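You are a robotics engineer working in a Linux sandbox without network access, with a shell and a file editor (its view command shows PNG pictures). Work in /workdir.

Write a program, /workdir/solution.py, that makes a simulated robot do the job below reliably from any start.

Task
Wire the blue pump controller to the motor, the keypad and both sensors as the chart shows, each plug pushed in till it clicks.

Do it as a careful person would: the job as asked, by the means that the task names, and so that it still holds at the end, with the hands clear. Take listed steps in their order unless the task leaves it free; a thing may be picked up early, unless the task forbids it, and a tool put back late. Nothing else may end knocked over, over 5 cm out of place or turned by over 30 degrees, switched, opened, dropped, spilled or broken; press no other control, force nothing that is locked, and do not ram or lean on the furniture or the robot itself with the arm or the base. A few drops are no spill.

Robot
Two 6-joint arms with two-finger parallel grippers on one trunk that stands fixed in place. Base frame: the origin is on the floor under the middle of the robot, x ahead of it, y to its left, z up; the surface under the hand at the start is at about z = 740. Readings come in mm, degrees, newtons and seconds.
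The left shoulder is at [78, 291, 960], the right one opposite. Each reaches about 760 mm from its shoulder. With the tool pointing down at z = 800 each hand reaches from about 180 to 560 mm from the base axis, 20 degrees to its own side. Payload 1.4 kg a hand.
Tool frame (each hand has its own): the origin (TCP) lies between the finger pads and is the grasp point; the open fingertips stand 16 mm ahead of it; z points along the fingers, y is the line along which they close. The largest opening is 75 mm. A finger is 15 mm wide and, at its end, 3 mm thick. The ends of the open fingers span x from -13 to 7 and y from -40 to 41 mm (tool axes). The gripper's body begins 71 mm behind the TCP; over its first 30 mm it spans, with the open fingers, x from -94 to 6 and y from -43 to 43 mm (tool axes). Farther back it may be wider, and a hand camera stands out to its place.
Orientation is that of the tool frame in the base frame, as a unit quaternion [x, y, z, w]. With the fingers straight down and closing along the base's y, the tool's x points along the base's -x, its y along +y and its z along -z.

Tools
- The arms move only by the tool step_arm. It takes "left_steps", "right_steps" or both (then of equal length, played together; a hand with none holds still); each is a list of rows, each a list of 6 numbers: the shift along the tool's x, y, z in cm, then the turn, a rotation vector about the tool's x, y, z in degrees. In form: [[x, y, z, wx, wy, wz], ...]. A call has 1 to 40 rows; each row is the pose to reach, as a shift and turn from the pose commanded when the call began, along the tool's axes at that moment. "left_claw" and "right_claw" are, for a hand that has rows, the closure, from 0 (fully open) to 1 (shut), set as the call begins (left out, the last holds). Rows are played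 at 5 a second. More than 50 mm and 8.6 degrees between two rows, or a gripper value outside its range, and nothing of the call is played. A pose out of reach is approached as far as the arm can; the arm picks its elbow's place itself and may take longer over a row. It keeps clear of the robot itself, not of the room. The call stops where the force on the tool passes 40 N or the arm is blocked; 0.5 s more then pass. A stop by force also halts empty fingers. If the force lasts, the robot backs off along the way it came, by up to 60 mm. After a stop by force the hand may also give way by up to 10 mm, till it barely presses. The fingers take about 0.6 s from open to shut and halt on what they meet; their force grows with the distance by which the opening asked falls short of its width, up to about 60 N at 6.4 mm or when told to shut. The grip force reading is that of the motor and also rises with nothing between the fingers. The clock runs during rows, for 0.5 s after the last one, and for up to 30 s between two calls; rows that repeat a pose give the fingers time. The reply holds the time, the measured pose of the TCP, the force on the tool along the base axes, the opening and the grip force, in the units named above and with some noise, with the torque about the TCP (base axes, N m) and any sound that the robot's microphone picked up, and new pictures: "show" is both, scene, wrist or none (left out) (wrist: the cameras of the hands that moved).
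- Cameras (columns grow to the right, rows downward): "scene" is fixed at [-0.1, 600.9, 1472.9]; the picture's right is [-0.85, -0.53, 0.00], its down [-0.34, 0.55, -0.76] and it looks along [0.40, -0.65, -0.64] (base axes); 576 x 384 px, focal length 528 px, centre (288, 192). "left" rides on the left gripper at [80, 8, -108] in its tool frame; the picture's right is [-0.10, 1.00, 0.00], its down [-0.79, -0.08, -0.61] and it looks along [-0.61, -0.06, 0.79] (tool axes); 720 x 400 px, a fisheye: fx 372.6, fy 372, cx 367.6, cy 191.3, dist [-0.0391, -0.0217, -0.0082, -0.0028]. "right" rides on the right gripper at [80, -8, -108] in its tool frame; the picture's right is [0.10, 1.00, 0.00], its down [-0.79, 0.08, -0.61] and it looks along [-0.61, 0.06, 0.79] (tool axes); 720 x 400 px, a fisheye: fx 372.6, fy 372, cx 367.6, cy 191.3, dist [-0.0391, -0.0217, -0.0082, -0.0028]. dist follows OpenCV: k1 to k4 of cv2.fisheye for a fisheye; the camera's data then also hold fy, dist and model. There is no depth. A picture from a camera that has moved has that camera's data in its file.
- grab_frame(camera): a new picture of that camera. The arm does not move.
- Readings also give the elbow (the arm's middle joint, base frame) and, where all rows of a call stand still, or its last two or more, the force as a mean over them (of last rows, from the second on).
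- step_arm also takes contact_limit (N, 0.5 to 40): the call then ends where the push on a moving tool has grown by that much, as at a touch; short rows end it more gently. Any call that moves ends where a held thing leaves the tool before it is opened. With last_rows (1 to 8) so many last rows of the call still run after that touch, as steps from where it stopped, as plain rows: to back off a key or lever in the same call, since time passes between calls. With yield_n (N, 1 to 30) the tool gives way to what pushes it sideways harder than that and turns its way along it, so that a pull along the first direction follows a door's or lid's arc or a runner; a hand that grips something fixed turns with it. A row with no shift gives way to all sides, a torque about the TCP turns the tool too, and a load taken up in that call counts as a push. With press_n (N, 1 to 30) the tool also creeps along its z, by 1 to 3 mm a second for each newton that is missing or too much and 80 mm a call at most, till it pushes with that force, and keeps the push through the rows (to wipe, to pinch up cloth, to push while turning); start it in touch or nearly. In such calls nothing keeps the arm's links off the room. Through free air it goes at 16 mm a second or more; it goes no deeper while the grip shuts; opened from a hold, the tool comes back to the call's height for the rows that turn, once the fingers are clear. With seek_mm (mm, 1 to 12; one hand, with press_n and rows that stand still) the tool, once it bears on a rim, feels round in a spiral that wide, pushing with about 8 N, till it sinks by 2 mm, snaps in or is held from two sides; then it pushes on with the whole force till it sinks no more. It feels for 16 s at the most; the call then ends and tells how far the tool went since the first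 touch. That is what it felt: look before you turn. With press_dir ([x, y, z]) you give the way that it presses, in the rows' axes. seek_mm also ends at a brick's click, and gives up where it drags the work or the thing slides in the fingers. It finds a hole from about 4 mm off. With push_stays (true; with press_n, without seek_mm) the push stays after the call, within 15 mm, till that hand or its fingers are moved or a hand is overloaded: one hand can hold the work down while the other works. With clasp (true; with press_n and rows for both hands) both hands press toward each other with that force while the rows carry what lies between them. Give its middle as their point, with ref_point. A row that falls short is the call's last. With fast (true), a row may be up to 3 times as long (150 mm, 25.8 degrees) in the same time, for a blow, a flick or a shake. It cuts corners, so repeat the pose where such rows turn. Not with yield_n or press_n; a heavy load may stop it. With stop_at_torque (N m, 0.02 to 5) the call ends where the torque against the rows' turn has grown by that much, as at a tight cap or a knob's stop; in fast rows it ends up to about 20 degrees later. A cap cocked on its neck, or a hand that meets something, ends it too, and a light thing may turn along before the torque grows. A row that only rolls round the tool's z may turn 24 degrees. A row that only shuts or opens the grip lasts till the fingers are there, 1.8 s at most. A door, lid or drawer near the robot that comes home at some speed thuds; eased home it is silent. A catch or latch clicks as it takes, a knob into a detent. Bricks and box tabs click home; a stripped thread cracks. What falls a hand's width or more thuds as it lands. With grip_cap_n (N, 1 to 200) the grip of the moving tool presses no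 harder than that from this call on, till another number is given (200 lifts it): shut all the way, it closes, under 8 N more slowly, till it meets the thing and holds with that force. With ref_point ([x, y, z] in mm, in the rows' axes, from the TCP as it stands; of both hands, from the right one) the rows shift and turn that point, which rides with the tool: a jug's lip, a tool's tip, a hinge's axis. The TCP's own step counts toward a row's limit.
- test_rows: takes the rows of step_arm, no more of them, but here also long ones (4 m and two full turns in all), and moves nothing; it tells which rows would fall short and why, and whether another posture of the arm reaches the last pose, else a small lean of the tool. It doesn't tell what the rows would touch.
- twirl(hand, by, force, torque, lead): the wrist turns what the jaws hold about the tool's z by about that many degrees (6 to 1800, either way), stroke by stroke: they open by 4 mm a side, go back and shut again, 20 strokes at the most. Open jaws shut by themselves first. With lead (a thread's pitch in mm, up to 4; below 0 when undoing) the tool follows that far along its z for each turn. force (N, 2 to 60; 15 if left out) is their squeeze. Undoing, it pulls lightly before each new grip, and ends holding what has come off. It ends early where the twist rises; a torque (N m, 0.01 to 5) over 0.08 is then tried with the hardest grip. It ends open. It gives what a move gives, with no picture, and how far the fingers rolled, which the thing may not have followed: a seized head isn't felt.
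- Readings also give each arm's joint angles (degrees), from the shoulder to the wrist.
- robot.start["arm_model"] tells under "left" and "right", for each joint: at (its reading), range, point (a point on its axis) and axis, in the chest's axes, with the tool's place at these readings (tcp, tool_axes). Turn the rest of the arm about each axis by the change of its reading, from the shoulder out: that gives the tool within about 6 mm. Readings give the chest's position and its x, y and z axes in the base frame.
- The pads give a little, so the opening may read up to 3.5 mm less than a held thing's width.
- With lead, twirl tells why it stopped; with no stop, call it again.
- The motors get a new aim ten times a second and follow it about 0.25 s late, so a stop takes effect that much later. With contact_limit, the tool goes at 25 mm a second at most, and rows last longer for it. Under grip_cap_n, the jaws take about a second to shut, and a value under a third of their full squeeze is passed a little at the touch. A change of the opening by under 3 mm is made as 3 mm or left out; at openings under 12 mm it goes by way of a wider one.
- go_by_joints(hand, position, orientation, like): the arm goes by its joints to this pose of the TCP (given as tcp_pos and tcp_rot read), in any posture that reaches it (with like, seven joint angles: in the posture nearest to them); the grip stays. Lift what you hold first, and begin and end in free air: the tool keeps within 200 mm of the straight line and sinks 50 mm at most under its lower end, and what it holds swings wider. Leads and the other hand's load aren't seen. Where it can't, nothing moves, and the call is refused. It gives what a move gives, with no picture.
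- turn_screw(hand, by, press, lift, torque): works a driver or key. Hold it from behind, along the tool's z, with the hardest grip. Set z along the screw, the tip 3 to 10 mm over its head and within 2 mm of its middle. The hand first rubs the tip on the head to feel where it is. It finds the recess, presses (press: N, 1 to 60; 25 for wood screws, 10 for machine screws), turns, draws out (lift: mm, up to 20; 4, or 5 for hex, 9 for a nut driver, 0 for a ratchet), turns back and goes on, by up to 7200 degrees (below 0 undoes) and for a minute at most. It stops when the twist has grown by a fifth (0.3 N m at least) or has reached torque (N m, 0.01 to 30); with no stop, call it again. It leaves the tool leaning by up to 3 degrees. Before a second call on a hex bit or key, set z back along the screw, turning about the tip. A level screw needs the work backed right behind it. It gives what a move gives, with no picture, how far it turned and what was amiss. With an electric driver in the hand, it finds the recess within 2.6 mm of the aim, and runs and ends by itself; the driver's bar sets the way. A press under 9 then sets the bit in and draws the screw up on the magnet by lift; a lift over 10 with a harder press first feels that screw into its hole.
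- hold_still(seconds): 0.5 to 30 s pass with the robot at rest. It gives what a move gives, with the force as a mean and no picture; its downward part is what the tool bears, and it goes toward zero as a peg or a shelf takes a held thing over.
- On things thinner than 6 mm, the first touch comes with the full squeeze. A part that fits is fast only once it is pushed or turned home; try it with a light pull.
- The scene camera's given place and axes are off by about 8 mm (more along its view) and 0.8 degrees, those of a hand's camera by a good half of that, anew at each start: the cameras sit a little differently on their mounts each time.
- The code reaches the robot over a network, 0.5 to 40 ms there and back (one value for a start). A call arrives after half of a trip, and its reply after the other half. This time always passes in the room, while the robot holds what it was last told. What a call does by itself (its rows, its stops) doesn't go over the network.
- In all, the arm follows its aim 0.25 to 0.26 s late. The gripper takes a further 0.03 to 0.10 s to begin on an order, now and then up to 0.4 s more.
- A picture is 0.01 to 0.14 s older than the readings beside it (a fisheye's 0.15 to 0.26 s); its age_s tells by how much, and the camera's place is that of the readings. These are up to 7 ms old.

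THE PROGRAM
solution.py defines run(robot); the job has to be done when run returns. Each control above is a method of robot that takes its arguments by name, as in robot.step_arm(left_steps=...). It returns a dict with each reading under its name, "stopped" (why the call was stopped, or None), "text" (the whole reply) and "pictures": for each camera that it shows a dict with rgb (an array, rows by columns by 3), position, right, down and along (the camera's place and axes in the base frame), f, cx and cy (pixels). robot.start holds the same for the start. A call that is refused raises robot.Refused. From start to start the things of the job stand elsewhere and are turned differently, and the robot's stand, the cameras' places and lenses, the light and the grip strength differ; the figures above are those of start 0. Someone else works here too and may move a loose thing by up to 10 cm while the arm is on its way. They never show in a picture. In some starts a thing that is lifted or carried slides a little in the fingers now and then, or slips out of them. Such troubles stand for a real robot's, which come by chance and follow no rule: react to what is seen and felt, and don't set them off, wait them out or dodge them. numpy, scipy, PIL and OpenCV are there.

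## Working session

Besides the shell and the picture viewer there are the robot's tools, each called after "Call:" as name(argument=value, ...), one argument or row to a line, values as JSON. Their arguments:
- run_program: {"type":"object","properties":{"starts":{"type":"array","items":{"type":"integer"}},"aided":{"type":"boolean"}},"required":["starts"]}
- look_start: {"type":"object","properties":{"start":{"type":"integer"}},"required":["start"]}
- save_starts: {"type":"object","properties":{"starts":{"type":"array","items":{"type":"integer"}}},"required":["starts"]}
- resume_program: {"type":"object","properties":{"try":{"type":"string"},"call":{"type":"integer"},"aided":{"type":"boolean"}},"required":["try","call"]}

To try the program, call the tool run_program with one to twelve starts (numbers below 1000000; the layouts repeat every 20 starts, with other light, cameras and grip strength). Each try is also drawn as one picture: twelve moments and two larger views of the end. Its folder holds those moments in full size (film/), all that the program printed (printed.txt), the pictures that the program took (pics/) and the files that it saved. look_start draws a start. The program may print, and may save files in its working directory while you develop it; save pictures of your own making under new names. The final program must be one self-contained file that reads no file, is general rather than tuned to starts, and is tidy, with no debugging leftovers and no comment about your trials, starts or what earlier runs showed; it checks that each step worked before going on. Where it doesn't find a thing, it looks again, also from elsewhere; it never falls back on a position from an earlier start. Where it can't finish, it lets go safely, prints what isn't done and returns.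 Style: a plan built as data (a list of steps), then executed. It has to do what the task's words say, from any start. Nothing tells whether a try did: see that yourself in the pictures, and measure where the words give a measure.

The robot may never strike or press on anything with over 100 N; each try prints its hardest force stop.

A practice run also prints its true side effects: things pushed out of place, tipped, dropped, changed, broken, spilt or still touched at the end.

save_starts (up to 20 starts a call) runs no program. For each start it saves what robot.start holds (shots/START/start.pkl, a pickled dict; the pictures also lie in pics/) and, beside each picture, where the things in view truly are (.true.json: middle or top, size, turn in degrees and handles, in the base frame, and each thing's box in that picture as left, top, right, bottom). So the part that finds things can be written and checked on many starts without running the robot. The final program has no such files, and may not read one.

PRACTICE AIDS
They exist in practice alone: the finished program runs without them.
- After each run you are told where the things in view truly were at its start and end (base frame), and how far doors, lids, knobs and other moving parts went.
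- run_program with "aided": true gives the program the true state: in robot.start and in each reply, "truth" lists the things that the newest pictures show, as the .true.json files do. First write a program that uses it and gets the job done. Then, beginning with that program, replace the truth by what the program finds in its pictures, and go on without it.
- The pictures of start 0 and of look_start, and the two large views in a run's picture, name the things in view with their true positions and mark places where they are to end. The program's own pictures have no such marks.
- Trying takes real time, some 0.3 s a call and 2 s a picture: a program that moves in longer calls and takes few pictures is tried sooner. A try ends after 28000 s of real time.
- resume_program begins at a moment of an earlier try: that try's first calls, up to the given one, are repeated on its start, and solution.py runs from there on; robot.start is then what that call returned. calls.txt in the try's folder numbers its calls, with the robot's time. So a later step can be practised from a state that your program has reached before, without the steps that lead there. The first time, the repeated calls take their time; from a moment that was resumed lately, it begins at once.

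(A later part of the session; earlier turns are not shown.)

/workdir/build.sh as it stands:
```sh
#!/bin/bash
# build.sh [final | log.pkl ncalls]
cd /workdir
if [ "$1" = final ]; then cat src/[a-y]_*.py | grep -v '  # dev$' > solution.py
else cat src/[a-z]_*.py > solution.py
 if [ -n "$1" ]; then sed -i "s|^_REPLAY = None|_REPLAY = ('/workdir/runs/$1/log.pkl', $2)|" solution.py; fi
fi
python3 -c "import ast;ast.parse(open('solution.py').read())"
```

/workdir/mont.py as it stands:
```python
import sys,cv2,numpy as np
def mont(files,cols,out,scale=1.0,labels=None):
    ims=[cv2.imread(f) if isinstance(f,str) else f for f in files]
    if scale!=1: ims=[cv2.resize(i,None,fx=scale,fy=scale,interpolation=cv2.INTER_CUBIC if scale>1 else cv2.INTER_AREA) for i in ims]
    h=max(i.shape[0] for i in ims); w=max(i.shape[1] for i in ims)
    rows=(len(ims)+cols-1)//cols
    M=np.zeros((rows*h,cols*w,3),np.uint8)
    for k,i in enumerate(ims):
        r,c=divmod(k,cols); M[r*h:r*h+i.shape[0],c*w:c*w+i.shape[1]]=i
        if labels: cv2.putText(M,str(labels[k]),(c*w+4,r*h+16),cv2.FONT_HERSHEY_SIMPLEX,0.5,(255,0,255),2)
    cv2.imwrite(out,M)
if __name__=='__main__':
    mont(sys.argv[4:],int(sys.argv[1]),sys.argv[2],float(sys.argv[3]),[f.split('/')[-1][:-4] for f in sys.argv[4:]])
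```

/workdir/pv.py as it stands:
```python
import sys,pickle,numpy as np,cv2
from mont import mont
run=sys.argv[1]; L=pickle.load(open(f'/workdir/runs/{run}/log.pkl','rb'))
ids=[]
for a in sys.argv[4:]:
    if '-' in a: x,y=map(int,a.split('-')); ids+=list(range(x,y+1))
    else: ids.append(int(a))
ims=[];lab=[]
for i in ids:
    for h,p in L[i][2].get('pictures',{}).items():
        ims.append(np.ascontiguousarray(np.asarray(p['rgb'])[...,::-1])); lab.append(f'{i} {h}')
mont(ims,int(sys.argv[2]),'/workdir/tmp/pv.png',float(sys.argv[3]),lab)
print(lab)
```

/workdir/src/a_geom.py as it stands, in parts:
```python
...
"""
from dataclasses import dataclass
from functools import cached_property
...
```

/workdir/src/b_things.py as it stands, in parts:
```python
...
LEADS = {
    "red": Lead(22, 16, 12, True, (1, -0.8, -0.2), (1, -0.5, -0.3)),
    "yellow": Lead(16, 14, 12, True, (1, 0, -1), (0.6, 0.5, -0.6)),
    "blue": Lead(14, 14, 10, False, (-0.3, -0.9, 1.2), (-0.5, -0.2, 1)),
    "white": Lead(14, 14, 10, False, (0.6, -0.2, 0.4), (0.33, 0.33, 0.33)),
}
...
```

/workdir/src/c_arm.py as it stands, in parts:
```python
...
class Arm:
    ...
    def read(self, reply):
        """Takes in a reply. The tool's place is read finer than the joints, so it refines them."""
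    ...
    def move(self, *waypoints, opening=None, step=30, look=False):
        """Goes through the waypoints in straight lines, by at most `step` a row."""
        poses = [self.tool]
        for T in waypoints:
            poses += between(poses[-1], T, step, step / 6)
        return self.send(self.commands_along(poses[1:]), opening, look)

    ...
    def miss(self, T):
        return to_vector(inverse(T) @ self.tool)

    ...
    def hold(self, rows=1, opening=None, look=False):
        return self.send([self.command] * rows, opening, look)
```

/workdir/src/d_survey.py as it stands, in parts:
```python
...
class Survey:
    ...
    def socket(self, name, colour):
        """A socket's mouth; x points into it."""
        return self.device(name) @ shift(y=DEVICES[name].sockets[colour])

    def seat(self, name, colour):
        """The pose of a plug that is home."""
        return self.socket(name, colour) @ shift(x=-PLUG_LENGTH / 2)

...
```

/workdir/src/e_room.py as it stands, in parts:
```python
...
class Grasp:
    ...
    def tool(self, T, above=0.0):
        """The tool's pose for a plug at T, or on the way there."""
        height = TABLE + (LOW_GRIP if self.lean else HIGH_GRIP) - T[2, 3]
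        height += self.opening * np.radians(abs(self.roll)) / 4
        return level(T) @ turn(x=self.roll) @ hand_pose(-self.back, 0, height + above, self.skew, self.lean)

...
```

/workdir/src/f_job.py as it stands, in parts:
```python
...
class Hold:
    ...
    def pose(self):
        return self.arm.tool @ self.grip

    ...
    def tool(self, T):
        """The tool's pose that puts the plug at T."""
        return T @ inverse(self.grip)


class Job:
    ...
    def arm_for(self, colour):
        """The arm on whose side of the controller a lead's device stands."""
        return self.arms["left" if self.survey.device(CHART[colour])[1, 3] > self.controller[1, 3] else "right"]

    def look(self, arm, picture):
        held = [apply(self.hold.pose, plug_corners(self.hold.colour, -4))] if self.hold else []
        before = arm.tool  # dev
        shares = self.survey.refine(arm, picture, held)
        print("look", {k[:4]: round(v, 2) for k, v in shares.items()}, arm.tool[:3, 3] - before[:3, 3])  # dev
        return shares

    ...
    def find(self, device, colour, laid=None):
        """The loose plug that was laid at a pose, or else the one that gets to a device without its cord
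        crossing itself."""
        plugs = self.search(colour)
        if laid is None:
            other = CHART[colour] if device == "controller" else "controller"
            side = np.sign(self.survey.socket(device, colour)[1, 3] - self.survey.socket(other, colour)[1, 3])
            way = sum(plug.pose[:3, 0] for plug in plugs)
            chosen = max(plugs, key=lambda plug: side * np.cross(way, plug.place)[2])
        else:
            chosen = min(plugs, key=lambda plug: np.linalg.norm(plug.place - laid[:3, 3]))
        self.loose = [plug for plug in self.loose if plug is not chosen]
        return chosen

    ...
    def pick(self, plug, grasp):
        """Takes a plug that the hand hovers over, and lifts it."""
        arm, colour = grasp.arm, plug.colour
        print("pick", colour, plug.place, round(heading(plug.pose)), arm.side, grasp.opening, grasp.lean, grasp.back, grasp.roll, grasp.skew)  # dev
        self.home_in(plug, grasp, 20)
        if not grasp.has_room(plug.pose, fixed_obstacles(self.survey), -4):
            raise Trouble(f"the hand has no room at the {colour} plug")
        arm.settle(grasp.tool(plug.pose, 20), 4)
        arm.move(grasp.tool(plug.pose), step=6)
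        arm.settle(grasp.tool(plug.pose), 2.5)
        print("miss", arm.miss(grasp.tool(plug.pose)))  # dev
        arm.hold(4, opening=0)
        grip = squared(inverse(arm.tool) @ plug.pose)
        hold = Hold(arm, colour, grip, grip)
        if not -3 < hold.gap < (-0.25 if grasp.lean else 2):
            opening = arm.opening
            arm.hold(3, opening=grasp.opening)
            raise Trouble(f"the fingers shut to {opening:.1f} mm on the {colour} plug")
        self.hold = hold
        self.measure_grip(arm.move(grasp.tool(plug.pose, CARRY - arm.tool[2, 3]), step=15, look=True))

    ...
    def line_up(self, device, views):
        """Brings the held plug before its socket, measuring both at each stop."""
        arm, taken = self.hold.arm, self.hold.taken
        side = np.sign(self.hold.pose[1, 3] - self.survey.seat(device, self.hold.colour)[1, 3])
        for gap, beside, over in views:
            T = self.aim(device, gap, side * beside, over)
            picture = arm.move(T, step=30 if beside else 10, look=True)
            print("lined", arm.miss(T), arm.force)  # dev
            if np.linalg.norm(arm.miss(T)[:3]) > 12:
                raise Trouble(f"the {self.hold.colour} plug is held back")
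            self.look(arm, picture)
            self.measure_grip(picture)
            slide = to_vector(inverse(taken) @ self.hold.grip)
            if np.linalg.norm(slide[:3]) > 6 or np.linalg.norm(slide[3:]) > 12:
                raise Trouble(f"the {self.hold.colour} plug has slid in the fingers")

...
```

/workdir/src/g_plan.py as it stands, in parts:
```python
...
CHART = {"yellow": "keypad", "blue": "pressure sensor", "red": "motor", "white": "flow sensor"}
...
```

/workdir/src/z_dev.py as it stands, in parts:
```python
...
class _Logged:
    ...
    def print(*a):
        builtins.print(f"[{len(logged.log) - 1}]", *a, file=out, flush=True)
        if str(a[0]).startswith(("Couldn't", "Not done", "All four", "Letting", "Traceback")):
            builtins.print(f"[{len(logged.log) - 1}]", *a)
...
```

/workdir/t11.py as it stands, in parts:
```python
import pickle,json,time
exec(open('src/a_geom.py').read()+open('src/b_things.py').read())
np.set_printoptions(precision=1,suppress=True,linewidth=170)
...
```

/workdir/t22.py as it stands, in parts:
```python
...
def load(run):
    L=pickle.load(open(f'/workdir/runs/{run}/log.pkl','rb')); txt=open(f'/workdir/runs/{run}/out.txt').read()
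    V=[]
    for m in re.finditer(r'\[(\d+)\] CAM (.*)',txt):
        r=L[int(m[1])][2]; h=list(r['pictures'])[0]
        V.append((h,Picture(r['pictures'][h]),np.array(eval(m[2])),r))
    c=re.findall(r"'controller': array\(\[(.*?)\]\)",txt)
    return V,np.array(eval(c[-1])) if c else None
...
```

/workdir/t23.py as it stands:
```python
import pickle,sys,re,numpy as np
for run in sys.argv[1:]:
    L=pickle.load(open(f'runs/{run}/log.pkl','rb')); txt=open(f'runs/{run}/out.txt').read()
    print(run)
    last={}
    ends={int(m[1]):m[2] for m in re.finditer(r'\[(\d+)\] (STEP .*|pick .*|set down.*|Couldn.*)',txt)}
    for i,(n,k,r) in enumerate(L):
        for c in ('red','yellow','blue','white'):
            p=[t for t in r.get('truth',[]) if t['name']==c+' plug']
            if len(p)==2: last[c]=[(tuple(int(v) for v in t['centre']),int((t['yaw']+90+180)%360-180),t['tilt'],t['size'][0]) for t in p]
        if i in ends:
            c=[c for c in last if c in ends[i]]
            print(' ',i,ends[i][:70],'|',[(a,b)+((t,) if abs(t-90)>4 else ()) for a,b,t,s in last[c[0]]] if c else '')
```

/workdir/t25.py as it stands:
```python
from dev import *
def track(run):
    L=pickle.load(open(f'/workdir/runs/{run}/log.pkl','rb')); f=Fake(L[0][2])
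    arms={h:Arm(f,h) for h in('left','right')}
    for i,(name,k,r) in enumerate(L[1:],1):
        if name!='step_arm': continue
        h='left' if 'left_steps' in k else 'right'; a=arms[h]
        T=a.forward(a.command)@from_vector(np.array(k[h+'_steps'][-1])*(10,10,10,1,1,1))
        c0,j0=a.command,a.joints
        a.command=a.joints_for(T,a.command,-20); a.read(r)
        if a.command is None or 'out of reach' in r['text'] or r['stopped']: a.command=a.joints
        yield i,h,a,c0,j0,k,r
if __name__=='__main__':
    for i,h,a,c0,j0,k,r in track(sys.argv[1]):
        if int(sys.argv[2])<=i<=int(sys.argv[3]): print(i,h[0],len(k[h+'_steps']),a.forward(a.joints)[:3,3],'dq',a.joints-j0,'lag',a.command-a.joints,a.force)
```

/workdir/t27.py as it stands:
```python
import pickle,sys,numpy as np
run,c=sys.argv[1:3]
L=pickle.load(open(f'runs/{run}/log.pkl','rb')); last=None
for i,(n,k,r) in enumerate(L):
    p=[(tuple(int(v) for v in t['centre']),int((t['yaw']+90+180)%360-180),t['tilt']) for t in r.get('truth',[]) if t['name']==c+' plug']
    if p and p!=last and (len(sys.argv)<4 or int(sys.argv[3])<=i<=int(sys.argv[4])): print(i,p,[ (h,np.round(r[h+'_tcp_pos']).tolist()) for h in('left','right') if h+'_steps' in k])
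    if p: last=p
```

```bash
cd /workdir && python3 t23.py 022_start3 | cut -c1-200 | sed -n 10,22p; python3 t27.py 022_start3 yellow 100 142; echo; sed -n '/STEP plug the blue lead into the pressure/,/STEP plug the blue lead into the controller/p' runs/022_start13/out.txt | cut -c1-220 | head -30;  python3 t27.py 022_start13 blue 73 95; echo; sed -n '/STEP plug the white lead into the controller/,/STEP see/p' runs/022_start6/out.txt | cut -c1-220 | head -24; python3 t27.py 022_start6 white 185 205
```

```text
  63 STEP plug the blue lead into the pressure sensor | [((417, -4, 747), 94), ((461, 0, 747), 94)]
  67 pick blue [466.05  -3.96 747.  ] 94 right 32.60766922526503 35 8.0 -15 | [((417, -4, 747), 94), ((461, 0, 747), 94)]
  87 STEP plug the blue lead into the controller | [((402, -35, 747), 61), ((474, -240, 785), 0)]
  92 pick blue [407.81 -37.35 747.  ] 60 right 34.0 35 8.0 0 0 | [((402, -35, 747), 61), ((474, -240, 785), 0)]
  110 STEP plug the yellow lead into the keypad | [((406, 165, 747), -120), ((445, 143, 747), -120)]
  116 pick yellow [452.75 140.79 747.  ] -120 left 44.447393579652555 30 8.0 | [((406, 165, 747), -120), ((445, 143, 747), -120)]
  136 STEP plug the yellow lead into the controller | [((459, 127, 747), -9), ((476, 140, 785), 0)]
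  140 Couldn't plug the yellow lead into the controller: no hand has room at | [((459, 127, 747), -9), ((476, 140, 785), 0)]
  142 Couldn't plug the yellow lead into the controller: no hand has room at | [((459, 127, 747), -9), ((476, 140, 785), 0)]
  146 Couldn't plug the yellow lead into the controller: no hand has room at | [((459, 127, 747), -9), ((476, 140, 785), 0)]
  148 Couldn't plug the yellow lead into the controller: no hand has room at | [((459, 127, 747), -9), ((476, 140, 785), 0)]
  150 STEP plug the red lead into the controller | [((255, -33, 748), -100), ((475, 260, 785), 1)]
  153 pick red [260.23 -36.2  748.  ] -101 left 42.0 35 8.0 0 0 | [((255, -33, 748), -100), ((475, 260, 785), 1)]
120 [((406, 165, 747), -120, 90), ((452, 140, 750), -96, 92)] [('left', [450.0, 152.0, 758.0])]
121 [((406, 165, 747), -118, 90), ((435, 149, 800), -96, 92)] [('left', [435.0, 163.0, 809.0])]
122 [((396, 163, 747), -59, 90), ((402, 189, 810), 0, 91)] [('left', [392.0, 192.0, 819.0])]
123 [((415, 141, 747), -14, 90), ((432, 142, 794), 1, 90)] [('left', [422.0, 144.0, 803.0])]
124 [((434, 134, 747), -7, 90), ((453, 140, 784), 1, 90)] [('left', [444.0, 144.0, 793.0])]
125 [((437, 133, 747), -7, 90), ((458, 140, 782), 0, 90)] [('left', [448.0, 144.0, 791.0])]
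126 [((441, 132, 747), -6, 90), ((461, 140, 783), 0, 90)] [('left', [451.0, 142.0, 792.0])]
127 [((443, 132, 747), -7, 90), ((463, 140, 783), 0, 90)] [('left', [454.0, 144.0, 792.0])]
128 [((443, 132, 747), -7, 90), ((464, 140, 783), 0, 90)] [('left', [455.0, 144.0, 793.0])]
129 [((443, 132, 747), -7, 90), ((464, 140, 784), 0, 89)] [('left', [455.0, 144.0, 793.0])]
131 [((450, 130, 747), -8, 90), ((470, 140, 785), 0, 90)] [('left', [460.0, 143.0, 794.0])]
132 [((450, 130, 747), -8, 90), ((471, 140, 785), 0, 90)] [('left', [461.0, 143.0, 794.0])]
133 [((459, 127, 747), -9, 90), ((476, 140, 785), 0, 91)] [('left', [465.0, 143.0, 793.0])]

[72] STEP plug the blue lead into the pressure sensor
[74] look {'cont': 1.0, 'flow': 1.0} [ 0.13 -0.55 -0.27]
[75] look {} [-0.39  0.1   0.05]
[75] seen [('blue', array([ 404., -264.]), 85, np.False_, 2.46), ('yellow', array([421., -57.]), -65, np.False_, 2.4), ('yellow', array([380., -71.]), -64, np.False_, 2.34), ('white', array([ 234., -209.]), 92, np.False_
[76] look {} [-0.34  0.27 -0.01]
[76] hover 0.81 0.88 [ 3.35 -4.48  0.6  -1.6  -1.67  2.01] [ 448.5  -262.31  746.28] 88
[76] pick blue [ 448.5  -262.31  747.  ] 88 right 34.0 26 8.0 -15 0
[77] look {} [-0.  0. -0.]
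[77] hover 0.82 0.85 [-0.27 -0.13 -0.31 -0.13 -0.16  1.05] [ 448.62 -262.58  746.69] 89
[81] miss [-1.02 -0.06 -2.06 -0.03 -0.11  0.42]
[82] Couldn't plug the blue lead into the pressure sensor: the right arm stopped short: stopped in row 1 (right hand): the force on the tool passed its limit at 40 N (the readings are from after the stop); the commanded 
[85] look {'cont': 1.0, 'flow': 1.0} [ 0.72 -0.25 -0.11]
[86] look {} [-0.35  0.07  0.07]
[86] seen [('blue', array([ 404., -264.]), 85, np.False_, 2.48), ('yellow', array([421., -57.]), -65, np.False_, 2.39), ('yellow', array([380., -71.]), -64, np.False_, 2.35), ('white', array([ 234., -209.]), 92, np.False
[87] look {} [-0.27  0.24  0.02]
[87] hover 0.71 0.88 [ 2.91 -4.49  0.49 -2.33 -1.71  2.77] [ 448.89 -263.11  746.89] 87
[87] pick blue [ 448.89 -263.11  747.  ] 87 right 34.0 26 8.0 -15 0
[88] look {'pres': 0.86} [-1.11 -0.02 -0.19]
[88] hover 0.87 0.85 [-0.58  1.01 -0.3   0.19 -0.    1.41] [ 447.86 -263.63  746.7 ] 88
[90] miss [-0.94 -0.48 -2.05  0.01 -0.09  0.08]
[92] grip 0.77 [ 1.3   0.09  1.49  0.1  -1.87  0.19] 0.8 [ 2.68  0.17  0.62  0.07 -4.59  0.07] 13.0 [-8.92 -0.04 12.21]
[93] lined [ 0.44  0.66 -0.81 -0.09  0.02 -0.13] [ 0.78 -0.47 -0.39]
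[93] look {'cont': 1.0, 'flow': 1.0, 'pres': 1.0} [0.52 0.07 0.07]
[93] grip 0.69 [ 0.8   0.05  1.78 -0.01 -2.04  0.22] 0.71 [ 1.7   0.09  1.17 -0.02 -4.59  0.15] 13.0 [-8.4  -0.01 11.92]
[94] lined [ 1.88  0.24  0.59  0.2   0.09 -0.09] [-0.86  0.15 -0.07]
[94] look {'cont': 0.96, 'flow': 1.0} [-0.24 -0.22  0.17]
[94] grip 0.62 [ 0.93  0.01  1.75  0.03 -2.08  0.23] 0.7 [ 1.86  0.06  1.12 -0.01 -4.8   0.22] 13.0 [-8.53  0.04 11.96]
[95] lined [-1.93 -0.45  0.31  0.16  0.06 -0.02] [-1.   -0.04  0.07]
[95] look {'cont': 0.96, 'flow': 1.0} [-0.31 -0.22 -0.39]
[95] grip 0.6 [ 0.91  0.06  1.79  0.03 -2.18  0.29] 0.71 [ 1.65  0.1   1.25 -0.01 -4.94  0.22] 13.0 [-8.48 -0.01 11.94]
82 [((413, -265, 747), 89, 90), ((458, -266, 747), 88, 90)] [('right', [455.0, -271.0, 762.0])]
83 [((413, -265, 747), 89, 90), ((457, -266, 747), 88, 90)] [('right', [300.0, -383.0, 962.0])]
91 [((413, -265, 747), 89, 90), ((458, -266, 749), 87, 94)] [('right', [455.0, -272.0, 761.0])]
92 [((413, -265, 747), 89, 90), ((439, -265, 804), 88, 93)] [('right', [437.0, -272.0, 817.0])]
93 [((416, -236, 747), 12, 90), ((402, -240, 811), 0, 92)] [('right', [395.0, -236.0, 824.0])]
94 [((416, -236, 747), 11, 90), ((431, -290, 796), 0, 92)] [('right', [425.0, -290.0, 809.0])]
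95 [((424, -232, 747), 15, 90), ((452, -291, 785), 0, 92)] [('right', [446.0, -291.0, 798.0])]

[187] STEP plug the white lead into the controller
[189] look {'cont': 1.0, 'flow': 1.0} [ 0.75 -0.08  1.16]
[190] look {} [-0.01  0.26  0.16]
[190] seen [('white', array([ 253., -115.]), 86, np.False_, 2.23)]
[191] look {'cont': 0.94} [2.45 0.7  1.57]
[191] hover 0.81 0.85 [ 6.64 -1.43  0.39  4.27 -2.74 -0.57] [ 254.49 -108.88  745.19] 86
[191] pick white [ 254.49 -108.88  747.  ] 86 right 34.0 35 8.0 0 0
[192] look {'cont': 0.92} [-0.54 -0.7  -0.62]
[192] hover 0.89 0.82 [-1.2   0.52  0.    0.02 -0.21  0.06] [ 253.88 -110.04  747.  ] 86
[193] miss [ 0.68  1.55 -1.   -0.17  0.43 -0.14]
[195] grip 0.75 [ 0.34  0.07  0.41 -0.06 -0.    0.23] 0.74 [ 0.48  0.08  0.39 -0.06  0.08  0.22] 13.0 [-8.83 -0.05 11.01]
[196] lined [ 1.09 -0.13  0.19  0.14  0.19 -0.23] [-0.61 -0.95 -0.18]
[196] look {'cont': 0.99, 'flow': 1.0, 'keyp': 0.95, 'pres': 1.0} [-2.69  0.67 -2.83]
[196] grip 0.37 [ 2.17  0.02  2.45  0.03 -1.09  0.3 ] 0.4 [ 4.02  0.07  1.72  0.02 -2.46  0.13] 13.0 [-10.49   0.04   9.16]
[196] Couldn't plug the white lead into the controller: the white plug isn't seen between the fingers
[196] set down [ 408.36 -100.94  747.  ] -1
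[201] look {'cont': 1.0, 'flow': 1.0} [ 0.75 -0.65  0.82]
[202] look {} [-0.02  0.26  0.2 ]
[202] seen [('white', array([397., -76.]), 34, np.False_, 2.22)]
[203] look {'cont': 1.0, 'pres': 0.98} [0.2  0.3  0.41]
[203] hover 0.91 0.83 [ 2.28  0.97  0.14 -1.58  1.86 -1.82] [398.45 -73.59 747.79] 32
[203] pick white [398.45 -73.59 747.  ] 32 right 34.0 35 8.0 0 0
[204] look {'cont': 0.92, 'pres': 0.98} [ 0.28 -0.36 -0.35]
[204] hover 0.87 0.86 [ 0.43  0.33  0.1  -1.78  1.49 -0.09] [398.63 -73.08 747.1 ] 32
194 [((258, -111, 747), 88, 90), ((473, -260, 784), 0, 93)] [('right', [261.0, -107.0, 759.0])]
195 [((259, -110, 811), 88, 91), ((473, -260, 784), 0, 93)] [('right', [264.0, -108.0, 824.0])]
196 [((397, -24, 806), 1, 90), ((473, -260, 784), 0, 93)] [('right', [389.0, -16.0, 823.0])]
197 [((412, -96, 759), 1, 91), ((473, -260, 784), 0, 93)] [('right', [405.0, -92.0, 774.0])]
198 [((411, -97, 748), 1, 90), ((473, -260, 784), 0, 93)] [('right', [405.0, -93.0, 763.0])]
199 [((409, -92, 749), 9, 82), ((473, -260, 784), 0, 93)] [('right', [405.0, -92.0, 764.0])]
200 [((401, -70, 749), 34, 83), ((473, -260, 784), 0, 93)] [('right', [406.0, -92.0, 800.0])]
```

View /workdir/runs/022_start3/film.png

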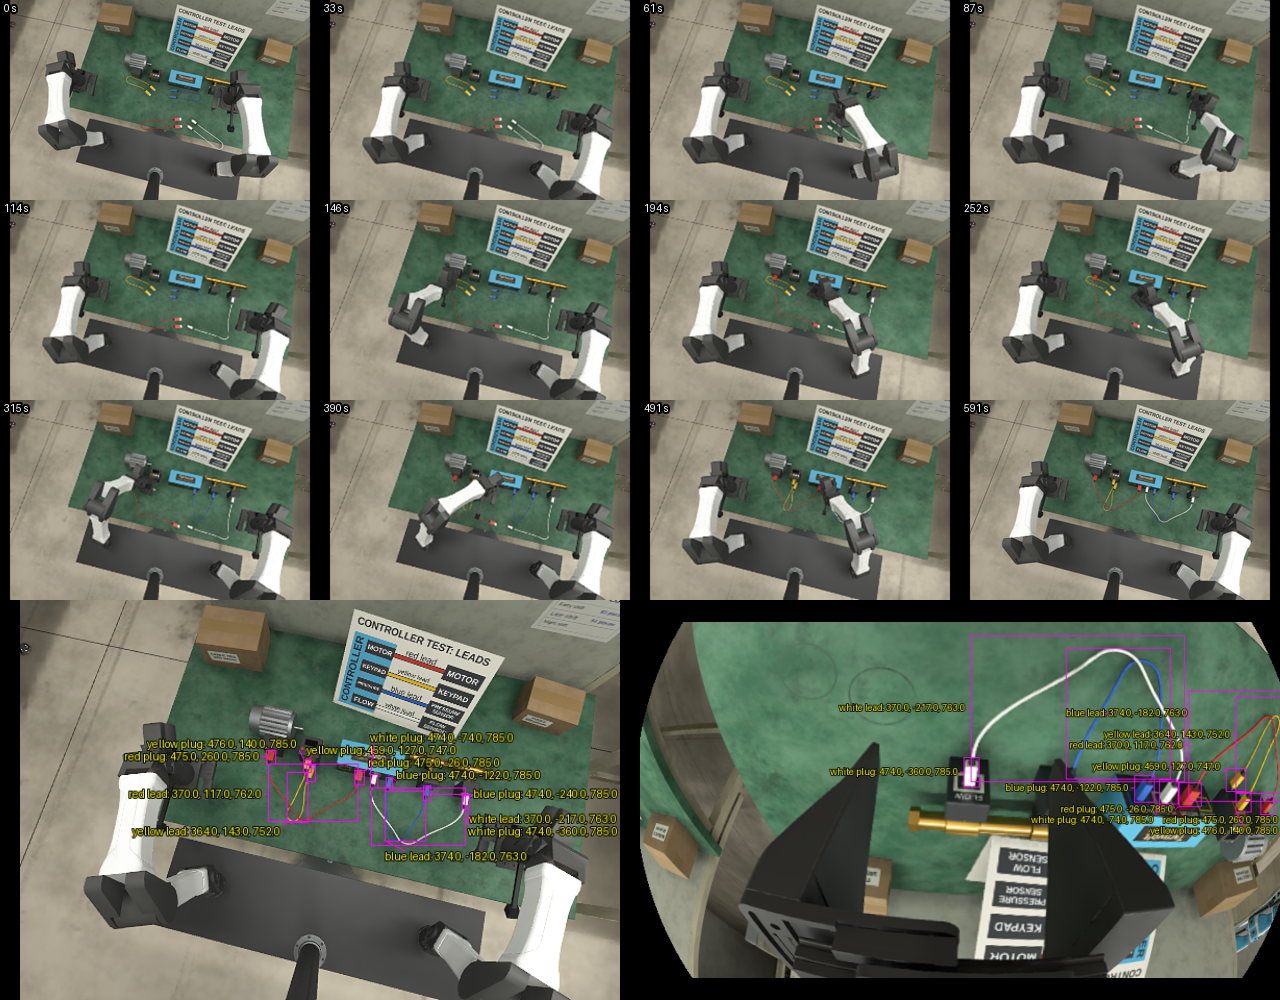

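```bash
cd /workdir && python3 t25.py 022_start13 76 92; python3 - <<'EOF'
import pickle
L=pickle.load(open('/workdir/runs/022_start13/log.pkl','rb'))
for i in range(77,92): r=L[i][2]; print(i,r['right_force'],r['right_moment'],r['right_opening'],r.get('heard'))
EOF
python3 pv.py 022_start13 2 1 77 88; cp tmp/pv.png tmp/a.png; python3 pv.py 022_start6 2 1 195 196; python3 -c "
import cv2,numpy as np
cv2.imwrite('/workdir/tmp/pv.png',np.vstack([cv2.imread('/workdir/tmp/a.png'),cv2.imread('/workdir/tmp/pv.png')]))"
```

```text
76 r 36 [ 444.8  -276.7   803.13] dq [ -21.84   16.8    -2.68  -32.07  -22.07 -106.71] lag [ 0.03  0.55  0.4  -0.47 -0.36 -0.12] [-0.07  0.14  0.43]
77 r 6 [ 448.29 -270.32  778.26] dq [  0.92   0.91   8.1  -15.2   -0.11  -1.5 ] lag [ 0.18  0.43  0.31 -0.34 -0.24 -0.45] [0.61 0.16 0.48]
78 r 5 [ 454.41 -272.78  763.15] dq [-0.43  3.62 -1.44 -1.61 -0.19 -1.2 ] lag [-0.28  1.1  -0.23 -1.27 -0.39 -0.8 ] [-3.1  0.2  4.1]
79 r 1 [ 454.32 -272.55  762.92] dq [-0.13  0.06  0.04 -0.09 -0.38 -0.1 ] lag [-0.23  1.47  0.55 -2.08 -0.09 -1.06] [-2.7 -0.7  7.4]
80 r 1 [ 454.13 -271.37  762.77] dq [ 0.12 -0.03  0.19 -0.2  -0.11 -0.5 ] lag [ 0.38  1.81  0.6  -2.51  0.71 -0.81] [-3.8 -1.6 10.8]
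81 r 1 [ 454.04 -271.31  762.57] dq [ 0.13  0.    0.   -0.1   0.29  0.6 ] lag [ 0.44  1.81  0.65 -2.41  0.83 -0.09] [-3.  -2.6 10.2]
82 r 4 [ 455.09 -270.95  761.87] dq [ 0.13  0.18 -0.04 -0.42  0.19  0.4 ] lag [0. 0. 0. 0. 0. 0.] [-3.21 -1.63 10.23]
83 r 36 [ 299.64 -382.88  962.41] dq [-17.36 -36.97  -8.35  51.23  23.03  70.9 ] lag [-0.82 -0.48 -0.33  0.07 -0.7  -0.12] [-0.6  0.9  0.3]
85 r 13 [ 353.2  -194.86  887.31] dq [35.65 21.79 -6.34 -8.83  3.67 35.11] lag [ 0.08  0.18 -0.23  0.05 -0.23  0.38] [-1.29 -0.24 -0.08]
86 r 7 [ 265.88 -195.68  887.01] dq [ 2.95 -6.5  10.71  7.   -4.17  2.89] lag [ 0.23 -0.41 -0.11  0.8  -0.36  0.43] [ 1.03  0.08 -0.15]
87 r 35 [ 444.04 -276.18  802.31] dq [ -21.7    16.58   -2.04  -33.12  -21.7  -104.6 ] lag [-0.12  0.61  0.05 -0.18 -0.54 -0.16] [0.26 0.29 0.5 ]
88 r 6 [ 446.85 -270.69  777.95] dq [  0.62   1.     7.87 -14.55  -0.51  -2.59] lag [ 0.21  0.6  -0.18 -0.08 -0.15 -0.38] [-0.19  0.05  0.5 ]
89 r 5 [ 454.79 -274.06  763.21] dq [-0.65  3.72 -1.53 -1.82 -0.42 -1.9 ] lag [-0.15  1.13 -0.48 -0.86 -0.18 -0.51] [-2.1 -0.2  3.8]
90 r 1 [ 454.69 -272.4   762.87] dq [ 0.25  0.07 -0.02 -0.01  0.02 -0.1 ] lag [ 0.26  1.53 -0.14 -1.33  0.4  -0.55] [-4.5 -0.7  6.2]
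91 r 4 [ 455.28 -272.31  760.87] dq [ 0.01  0.4  -0.   -0.5  -0.    0.1 ] lag [ 0.25  1.13 -0.14 -0.83  0.41 -0.64] [-1.26 -0.31  2.54]
92 r 9 [ 437.32 -271.65  816.96] dq [  0.26 -11.69   1.12  11.12   0.42  -0.5 ] lag [ 0.11 -0.79 -0.64  0.15  0.11 -0.22] [ 0.07  0.06 -0.85]
77 [0.1, -0.7, -0.1] [-0.02, 0.0, 0.02] 34.3 None
78 [-3.1, 0.2, 4.1] [0.0, 0.06, -0.02] 34.6 None
79 [-2.7, -0.7, 7.4] [0.0, 0.21, 0.03] 34.6 None
80 [-3.8, -1.6, 10.8] [-0.02, 0.31, 0.09] 34.6 None
81 [-3.0, -2.6, 10.2] [-0.04, 0.24, 0.03] 34.6 None
82 [0.0, -0.2, 0.2] [0.0, -0.04, -0.02] 17.3 None
83 [-0.6, 0.9, 0.3] [-0.04, 0.01, 0.02] 17.3 None
84 [-0.4, 0.3, 0.1] [0.0, 0.03, -0.01] 17.3 None
85 [-1.6, -0.5, 0.3] [0.01, -0.02, 0.0] 74.6 None
86 [0.2, -0.6, 0.3] [0.0, 0.04, -0.02] 74.6 None
87 [-0.9, 0.6, 0.0] [0.0, 0.01, 0.0] 28.3 None
88 [0.2, 0.2, 0.3] [-0.01, 0.04, -0.05] 34.3 None
89 [-2.1, -0.2, 3.8] [0.02, 0.06, 0.0] 34.3 None
90 [-4.5, -0.7, 6.2] [-0.01, 0.1, 0.02] 34.3 None
91 [-1.5, 0.3, 1.7] [-0.04, 0.03, -0.06] 13.0 None
['77 right', '88 right']
['195 right', '196 right']
```

View /workdir/tmp/pv.png

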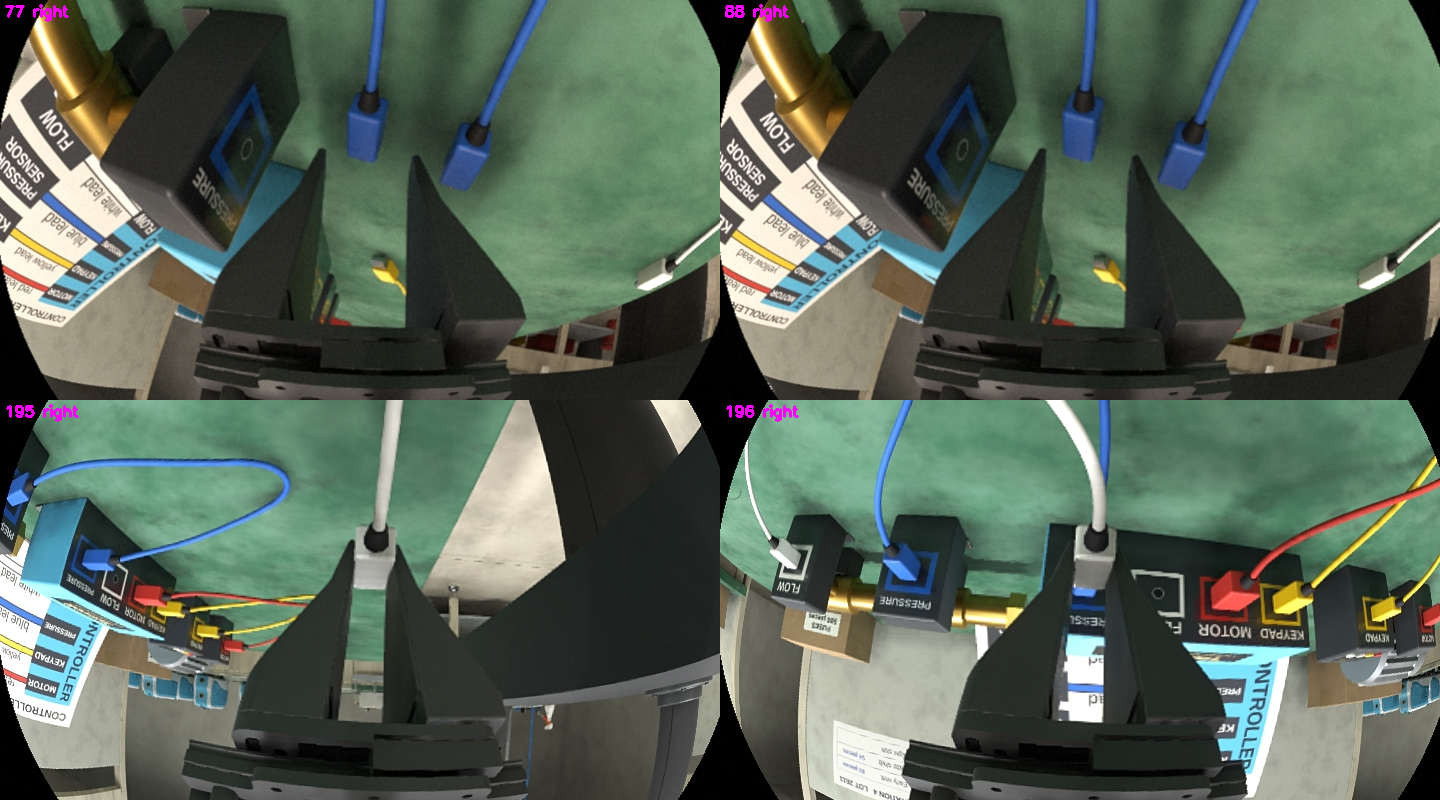

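```bash
cd /workdir && python3 - <<'EOF'
def sub(f,a,b):
    s=open(f).read(); assert s.count(a)==1,(f,a,s.count(a)); open(f,'w').write(s.replace(a,b))
f='src/f_job.py'
sub(f,'''    def look(self, arm, picture):''','''    def inward(self, device, colour):
        """1 where a lead's other socket is to the left of the one in this device, else -1."""
        return self.arm_for(colour).sign * (1 if device == "controller" else -1)

    def look(self, arm, picture):''')
sub(f,'''            other = CHART[colour] if device == "controller" else "controller"
            side = np.sign(self.survey.socket(device, colour)[1, 3] - self.survey.socket(other, colour)[1, 3])
            way = sum(plug.pose[:3, 0] for plug in plugs)
            chosen = max(plugs, key=lambda plug: side * np.cross(way, plug.place)[2])
''','''            way = sum(plug.pose[:3, 0] for plug in plugs)
            chosen = min(plugs, key=lambda plug: self.inward(device, colour) * np.cross(way, plug.place)[2])
''')
sub(f,'''        """Brings the held plug before its socket, measuring both at each stop."""
        arm, taken = self.hold.arm, self.hold.taken
        side = np.sign(self.hold.pose[1, 3] - self.survey.seat(device, self.hold.colour)[1, 3])
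''','''        """Brings the held plug before its socket, measuring both at each stop. It comes from the side of
        the lead's other socket, so that the other plug stays on that side and not under this one."""
        arm, taken, side = self.hold.arm, self.hold.taken, self.inward(device, self.hold.colour)
''')
sub(f,'''        print("miss", arm.miss(grasp.tool(plug.pose)))  # dev
''','''        if grasp.roll:      # the lower fingertip lets the hand farther down once it has come in
            narrow = replace(grasp, opening=LEADS[colour].width + 5)
            arm.hold(2, opening=narrow.opening)
            arm.move(narrow.tool(plug.pose), step=6)
        print("miss", arm.miss(grasp.tool(plug.pose)), arm.force)  # dev
''')
sub('src/a_geom.py','from dataclasses import dataclass','from dataclasses import dataclass, replace')
sub('src/e_room.py','''        height += self.opening * np.radians(abs(self.roll)) / 4
''','''        height += self.opening / 2 * np.radians(abs(self.roll))
''')
EOF
python3 t31.py; ./build.sh
```

```text
 0 yellow d= 75 h= -80 20 30 0 0
 1 yellow d= 66 h=-119 28 35 0 22
 3 blue   d= 29 h=  94 25 26 -15 -12
 3 yellow d= 44 h=-120 28 30 15 22
 4 blue   d= 62 h= 112 25 35 0 -12
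 5 red    d=189 h= -91 20 26 0 0
 6 blue   d= 54 h= 123 28 26 -15 -22
 7 blue   d= 42 h=  93 20 35 -8 0
 8 red    d=155 h=-111 14 35 0 0
 8 yellow d= 36 h= -71 20 35 8 0
11 yellow d= 84 h=-113 25 35 0 12
12 blue   d= 56 h=  75 20 26 0 0
12 yellow d= 45 h= -97 20 35 15 0
13 blue   d= 33 h=  89 20 26 -15 0
14 yellow d= 81 h=-111 25 35 0 12
17 yellow d= 58 h=-110 25 30 8 12
18 blue   d= 37 h=  85 14 35 -8 0
18 yellow d= 44 h= -88 20 30 8 0
19 blue   d= 70 h=  88 20 26 0 0
19 yellow d= 42 h= -91 14 35 8 0
```

Call:
run_program(
  starts=[3,18,1,4,7,8],
  aided=true,
)

```text
start 3: the program ran to its end; ended at 536 s after 207 calls; force stops 0; side effects: none; picture: runs/023_start3/film.png
truly, at the start (base frame, mm): red lead middle [222.0, 62.0, 742.0]; red plug middle [240.0, -69.0, 748.0], turned -163.0 degrees; red plug middle [282.0, -56.0, 748.0], turned -163.0 degrees; yellow lead middle [459.0, 254.0, 743.0]; yellow plug middle [406.0, 165.0, 747.0], turned 150.0 degrees; yellow plug middle [445.0, 143.0, 747.0], turned 150.0 degrees; blue lead middle [447.0, -107.0, 743.0]; blue plug middle [417.0, -4.0, 747.0], turned 4.0 degrees; blue plug middle [461.0, 0.0, 747.0], turned 4.0 degrees; white lead middle [219.0, -272.0, 742.0]; white plug middle [252.0, -144.0, 747.0], turned -24.0 degrees; white plug middle [292.0, -162.0, 747.0], turned -24.0 degrees
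truly, at the end (base frame, mm): red lead middle [369.0, 116.0, 762.0]; red plug middle [475.0, -26.0, 784.0], turned -90.0 degrees; red plug middle [475.0, 260.0, 784.0], turned -89.0 degrees; yellow lead middle [375.0, 71.0, 763.0]; yellow plug middle [475.0, 22.0, 785.0], turned -90.0 degrees; yellow plug middle [476.0, 140.0, 785.0], turned -90.0 degrees; blue lead middle [374.0, -181.0, 762.0]; blue plug middle [474.0, -122.0, 785.0], turned -90.0 degrees; blue plug middle [473.0, -240.0, 784.0], turned -90.0 degrees; white lead middle [370.0, -217.0, 763.0]; white plug middle [474.0, -74.0, 785.0], turned -90.0 degrees; white plug middle [474.0, -360.0, 785.0], turned -90.0 degrees
[207] All four leads are plugged in.

start 18: the program ran to its end; ended at 701 s after 286 calls; force stops 0; side effects: none; picture: runs/023_start18/film.png
truly, at the start (base frame, mm): red lead middle [320.0, 186.0, 742.0]; red plug middle [285.0, 58.0, 748.0], turned 174.0 degrees; red plug middle [329.0, 54.0, 748.0], turned 174.0 degrees; yellow lead middle [421.0, 305.0, 743.0]; yellow plug middle [402.0, 198.0, 747.0], turned -178.0 degrees; yellow plug middle [446.0, 199.0, 747.0], turned -178.0 degrees; blue lead middle [421.0, -26.0, 743.0]; blue plug middle [409.0, 80.0, 747.0], turned -5.0 degrees; blue plug middle [453.0, 76.0, 747.0], turned -5.0 degrees; white lead middle [348.0, -256.0, 742.0]; white plug middle [326.0, -126.0, 747.0], turned 0.0 degrees; white plug middle [371.0, -126.0, 747.0], turned 0.0 degrees
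truly, at the end (base frame, mm): red lead middle [370.0, 217.0, 762.0]; red plug middle [475.0, 74.0, 785.0], turned -90.0 degrees; red plug middle [475.0, 360.0, 784.0], turned -90.0 degrees; yellow lead middle [374.0, 181.0, 763.0]; yellow plug middle [475.0, 122.0, 785.0], turned -90.0 degrees; yellow plug middle [475.0, 240.0, 785.0], turned -90.0 degrees; blue lead middle [374.0, -81.0, 763.0]; blue plug middle [474.0, -22.0, 785.0], turned -90.0 degrees; blue plug middle [474.0, -140.0, 785.0], turned -90.0 degrees; white lead middle [369.0, -117.0, 763.0]; white plug middle [474.0, 26.0, 785.0], turned -90.0 degrees; white plug middle [473.0, -260.0, 785.0], turned -90.0 degrees
[286] All four leads are plugged in.

start 1: the program ran to its end; ended at 519 s after 198 calls; force stops 0; side effects: none; picture: runs/023_start1/film.png
truly, at the start (base frame, mm): red lead middle [257.0, 322.0, 741.0]; red plug middle [309.0, 200.0, 748.0], turned -147.0 degrees; red plug middle [346.0, 224.0, 748.0], turned -147.0 degrees; yellow lead middle [498.0, 180.0, 743.0]; yellow plug middle [436.0, 94.0, 747.0], turned 151.0 degrees; yellow plug middle [474.0, 72.0, 747.0], turned 151.0 degrees; blue lead middle [406.0, -157.0, 743.0]; blue plug middle [398.0, -50.0, 747.0], turned -7.0 degrees; blue plug middle [442.0, -56.0, 747.0], turned -7.0 degrees; white lead middle [320.0, -84.0, 742.0]; white plug middle [293.0, 45.0, 747.0], turned 2.0 degrees; white plug middle [337.0, 47.0, 747.0], turned 2.0 degrees
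truly, at the end (base frame, mm): red lead middle [419.0, 217.0, 762.0]; red plug middle [525.0, 74.0, 784.0], turned -90.0 degrees; red plug middle [525.0, 360.0, 784.0], turned -90.0 degrees; yellow lead middle [424.0, 177.0, 763.0]; yellow plug middle [525.0, 122.0, 785.0], turned -90.0 degrees; yellow plug middle [525.0, 240.0, 785.0], turned -90.0 degrees; blue lead middle [424.0, -81.0, 763.0]; blue plug middle [524.0, -22.0, 785.0], turned -90.0 degrees; blue plug middle [524.0, -140.0, 784.0], turned -90.0 degrees; white lead middle [420.0, -117.0, 763.0]; white plug middle [524.0, 26.0, 785.0], turned -90.0 degrees; white plug middle [524.0, -260.0, 785.0], turned -90.0 degrees
[198] All four leads are plugged in.

start 4: the program ran to its end; ended at 527 s after 201 calls; force stops 0; side effects: none; picture: runs/023_start4/film.png
truly, at the start (base frame, mm): red lead middle [329.0, 218.0, 744.0]; red plug middle [257.0, 105.0, 748.0], turned 156.0 degrees; red plug middle [297.0, 89.0, 749.0], turned 159.0 degrees; yellow lead middle [348.0, 112.0, 743.0]; yellow plug middle [338.0, 4.0, 747.0], turned -173.0 degrees; yellow plug middle [381.0, 9.0, 747.0], turned -174.0 degrees; blue lead middle [447.0, -262.0, 743.0]; blue plug middle [388.0, -172.0, 747.0], turned 22.0 degrees; blue plug middle [428.0, -156.0, 747.0], turned 22.0 degrees; white lead middle [342.0, -218.0, 742.0]; white plug middle [276.0, -104.0, 747.0], turned 21.0 degrees; white plug middle [317.0, -89.0, 747.0], turned 21.0 degrees
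truly, at the end (base frame, mm): red lead middle [369.0, 116.0, 762.0]; red plug middle [475.0, -26.0, 785.0], turned -90.0 degrees; red plug middle [475.0, 260.0, 784.0], turned -90.0 degrees; yellow lead middle [374.0, 81.0, 763.0]; yellow plug middle [475.0, 22.0, 785.0], turned -90.0 degrees; yellow plug middle [475.0, 140.0, 785.0], turned -90.0 degrees; blue lead middle [374.0, -181.0, 763.0]; blue plug middle [474.0, -122.0, 785.0], turned -90.0 degrees; blue plug middle [474.0, -240.0, 785.0], turned -90.0 degrees; white lead middle [370.0, -217.0, 763.0]; white plug middle [474.0, -74.0, 785.0], turned -90.0 degrees; white plug middle [474.0, -360.0, 785.0], turned -90.0 degrees
[201] All four leads are plugged in.

start 7: the program ran to its end; ended at 587 s after 226 calls; force stops 0; side effects: none; picture: runs/023_start7/film.png
truly, at the start (base frame, mm): red lead middle [316.0, 14.0, 742.0]; red plug middle [381.0, -102.0, 748.0], turned -142.0 degrees; red plug middle [415.0, -75.0, 748.0], turned -142.0 degrees; yellow lead middle [347.0, 188.0, 743.0]; yellow plug middle [360.0, 80.0, 747.0], turned -162.0 degrees; yellow plug middle [402.0, 94.0, 747.0], turned -162.0 degrees; blue lead middle [431.0, -362.0, 743.0]; blue plug middle [404.0, -258.0, 747.0], turned 3.0 degrees; blue plug middle [448.0, -256.0, 747.0], turned 3.0 degrees; white lead middle [347.0, -301.0, 742.0]; white plug middle [369.0, -177.0, 747.0], turned -8.0 degrees; white plug middle [413.0, -183.0, 747.0], turned -8.0 degrees
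truly, at the end (base frame, mm): red lead middle [369.0, 116.0, 762.0]; red plug middle [475.0, -26.0, 785.0], turned -90.0 degrees; red plug middle [475.0, 259.0, 785.0], turned -89.0 degrees; yellow lead middle [374.0, 81.0, 763.0]; yellow plug middle [475.0, 22.0, 785.0], turned -90.0 degrees; yellow plug middle [475.0, 140.0, 785.0], turned -90.0 degrees; blue lead middle [374.0, -181.0, 763.0]; blue plug middle [474.0, -122.0, 785.0], turned -90.0 degrees; blue plug middle [473.0, -240.0, 784.0], turned -90.0 degrees; white lead middle [371.0, -211.0, 763.0]; white plug middle [474.0, -74.0, 785.0], turned -90.0 degrees; white plug middle [474.0, -360.0, 785.0], turned -90.0 degrees
[226] All four leads are plugged in.

start 8: the program ran to its end; ended at 706 s after 235 calls; force stops 0; side effects: none; picture: runs/023_start8/film.png
truly, at the start (base frame, mm): red lead middle [372.0, 92.0, 743.0]; red plug middle [298.0, -18.0, 748.0], turned 154.0 degrees; red plug middle [335.0, -34.0, 748.0], turned 159.0 degrees; yellow lead middle [396.0, 57.0, 745.0]; yellow plug middle [412.0, -51.0, 747.0], turned -159.0 degrees; yellow plug middle [454.0, -34.0, 747.0], turned -161.0 degrees; blue lead middle [338.0, -252.0, 744.0]; blue plug middle [376.0, -152.0, 747.0], turned -34.0 degrees; blue plug middle [413.0, -175.0, 747.0], turned -31.0 degrees; white lead middle [326.0, -266.0, 744.0]; white plug middle [260.0, -152.0, 747.0], turned 20.0 degrees; white plug middle [293.0, -138.0, 747.0], turned 23.0 degrees
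truly, at the end (base frame, mm): red lead middle [407.0, 79.0, 763.0]; red plug middle [475.0, -76.0, 784.0], turned -90.0 degrees; red plug middle [475.0, 210.0, 785.0], turned -89.0 degrees; yellow lead middle [406.0, 80.0, 764.0]; yellow plug middle [414.0, -67.0, 750.0], turned 28.0 degrees; yellow plug middle [475.0, 90.0, 785.0], turned -90.0 degrees; blue lead middle [381.0, -255.0, 762.0]; blue plug middle [474.0, -172.0, 785.0], turned -90.0 degrees; blue plug middle [474.0, -290.0, 785.0], turned -90.0 degrees; white lead middle [378.0, -266.0, 767.0]; white plug middle [474.0, -124.0, 785.0], turned -90.0 degrees; white plug middle [474.0, -410.0, 785.0], turned -91.0 degrees
[142] Couldn't plug the yellow lead into the controller: the yellow plug isn't where it was seen
[152] Couldn't plug the yellow lead into the controller: the yellow plug has slid in the fingers
[159] Couldn't plug the yellow lead into the controller: the yellow plug isn't where it was seen
[162] Couldn't plug the yellow lead into the controller: the yellow plug isn't where it was seen
[165] Couldn't plug the yellow lead into the controller: the yellow plug isn't where it was seen
[220] Couldn't see that the yellow plug is home in the controller: no hand has room at the yellow plug
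[223] Couldn't see that the yellow plug is home in the controller: no hand has room at the yellow plug
[226] Couldn't see that the yellow plug is home in the controller: no hand has room at the yellow plug
[229] Couldn't see that the yellow plug is home in the controller: no hand has room at the yellow plug
[232] Couldn't see that the yellow plug is home in the controller: no hand has room at the yellow plug
[235] Not done: plug the yellow lead into the controller; see that the yellow plug is home in the controller
```

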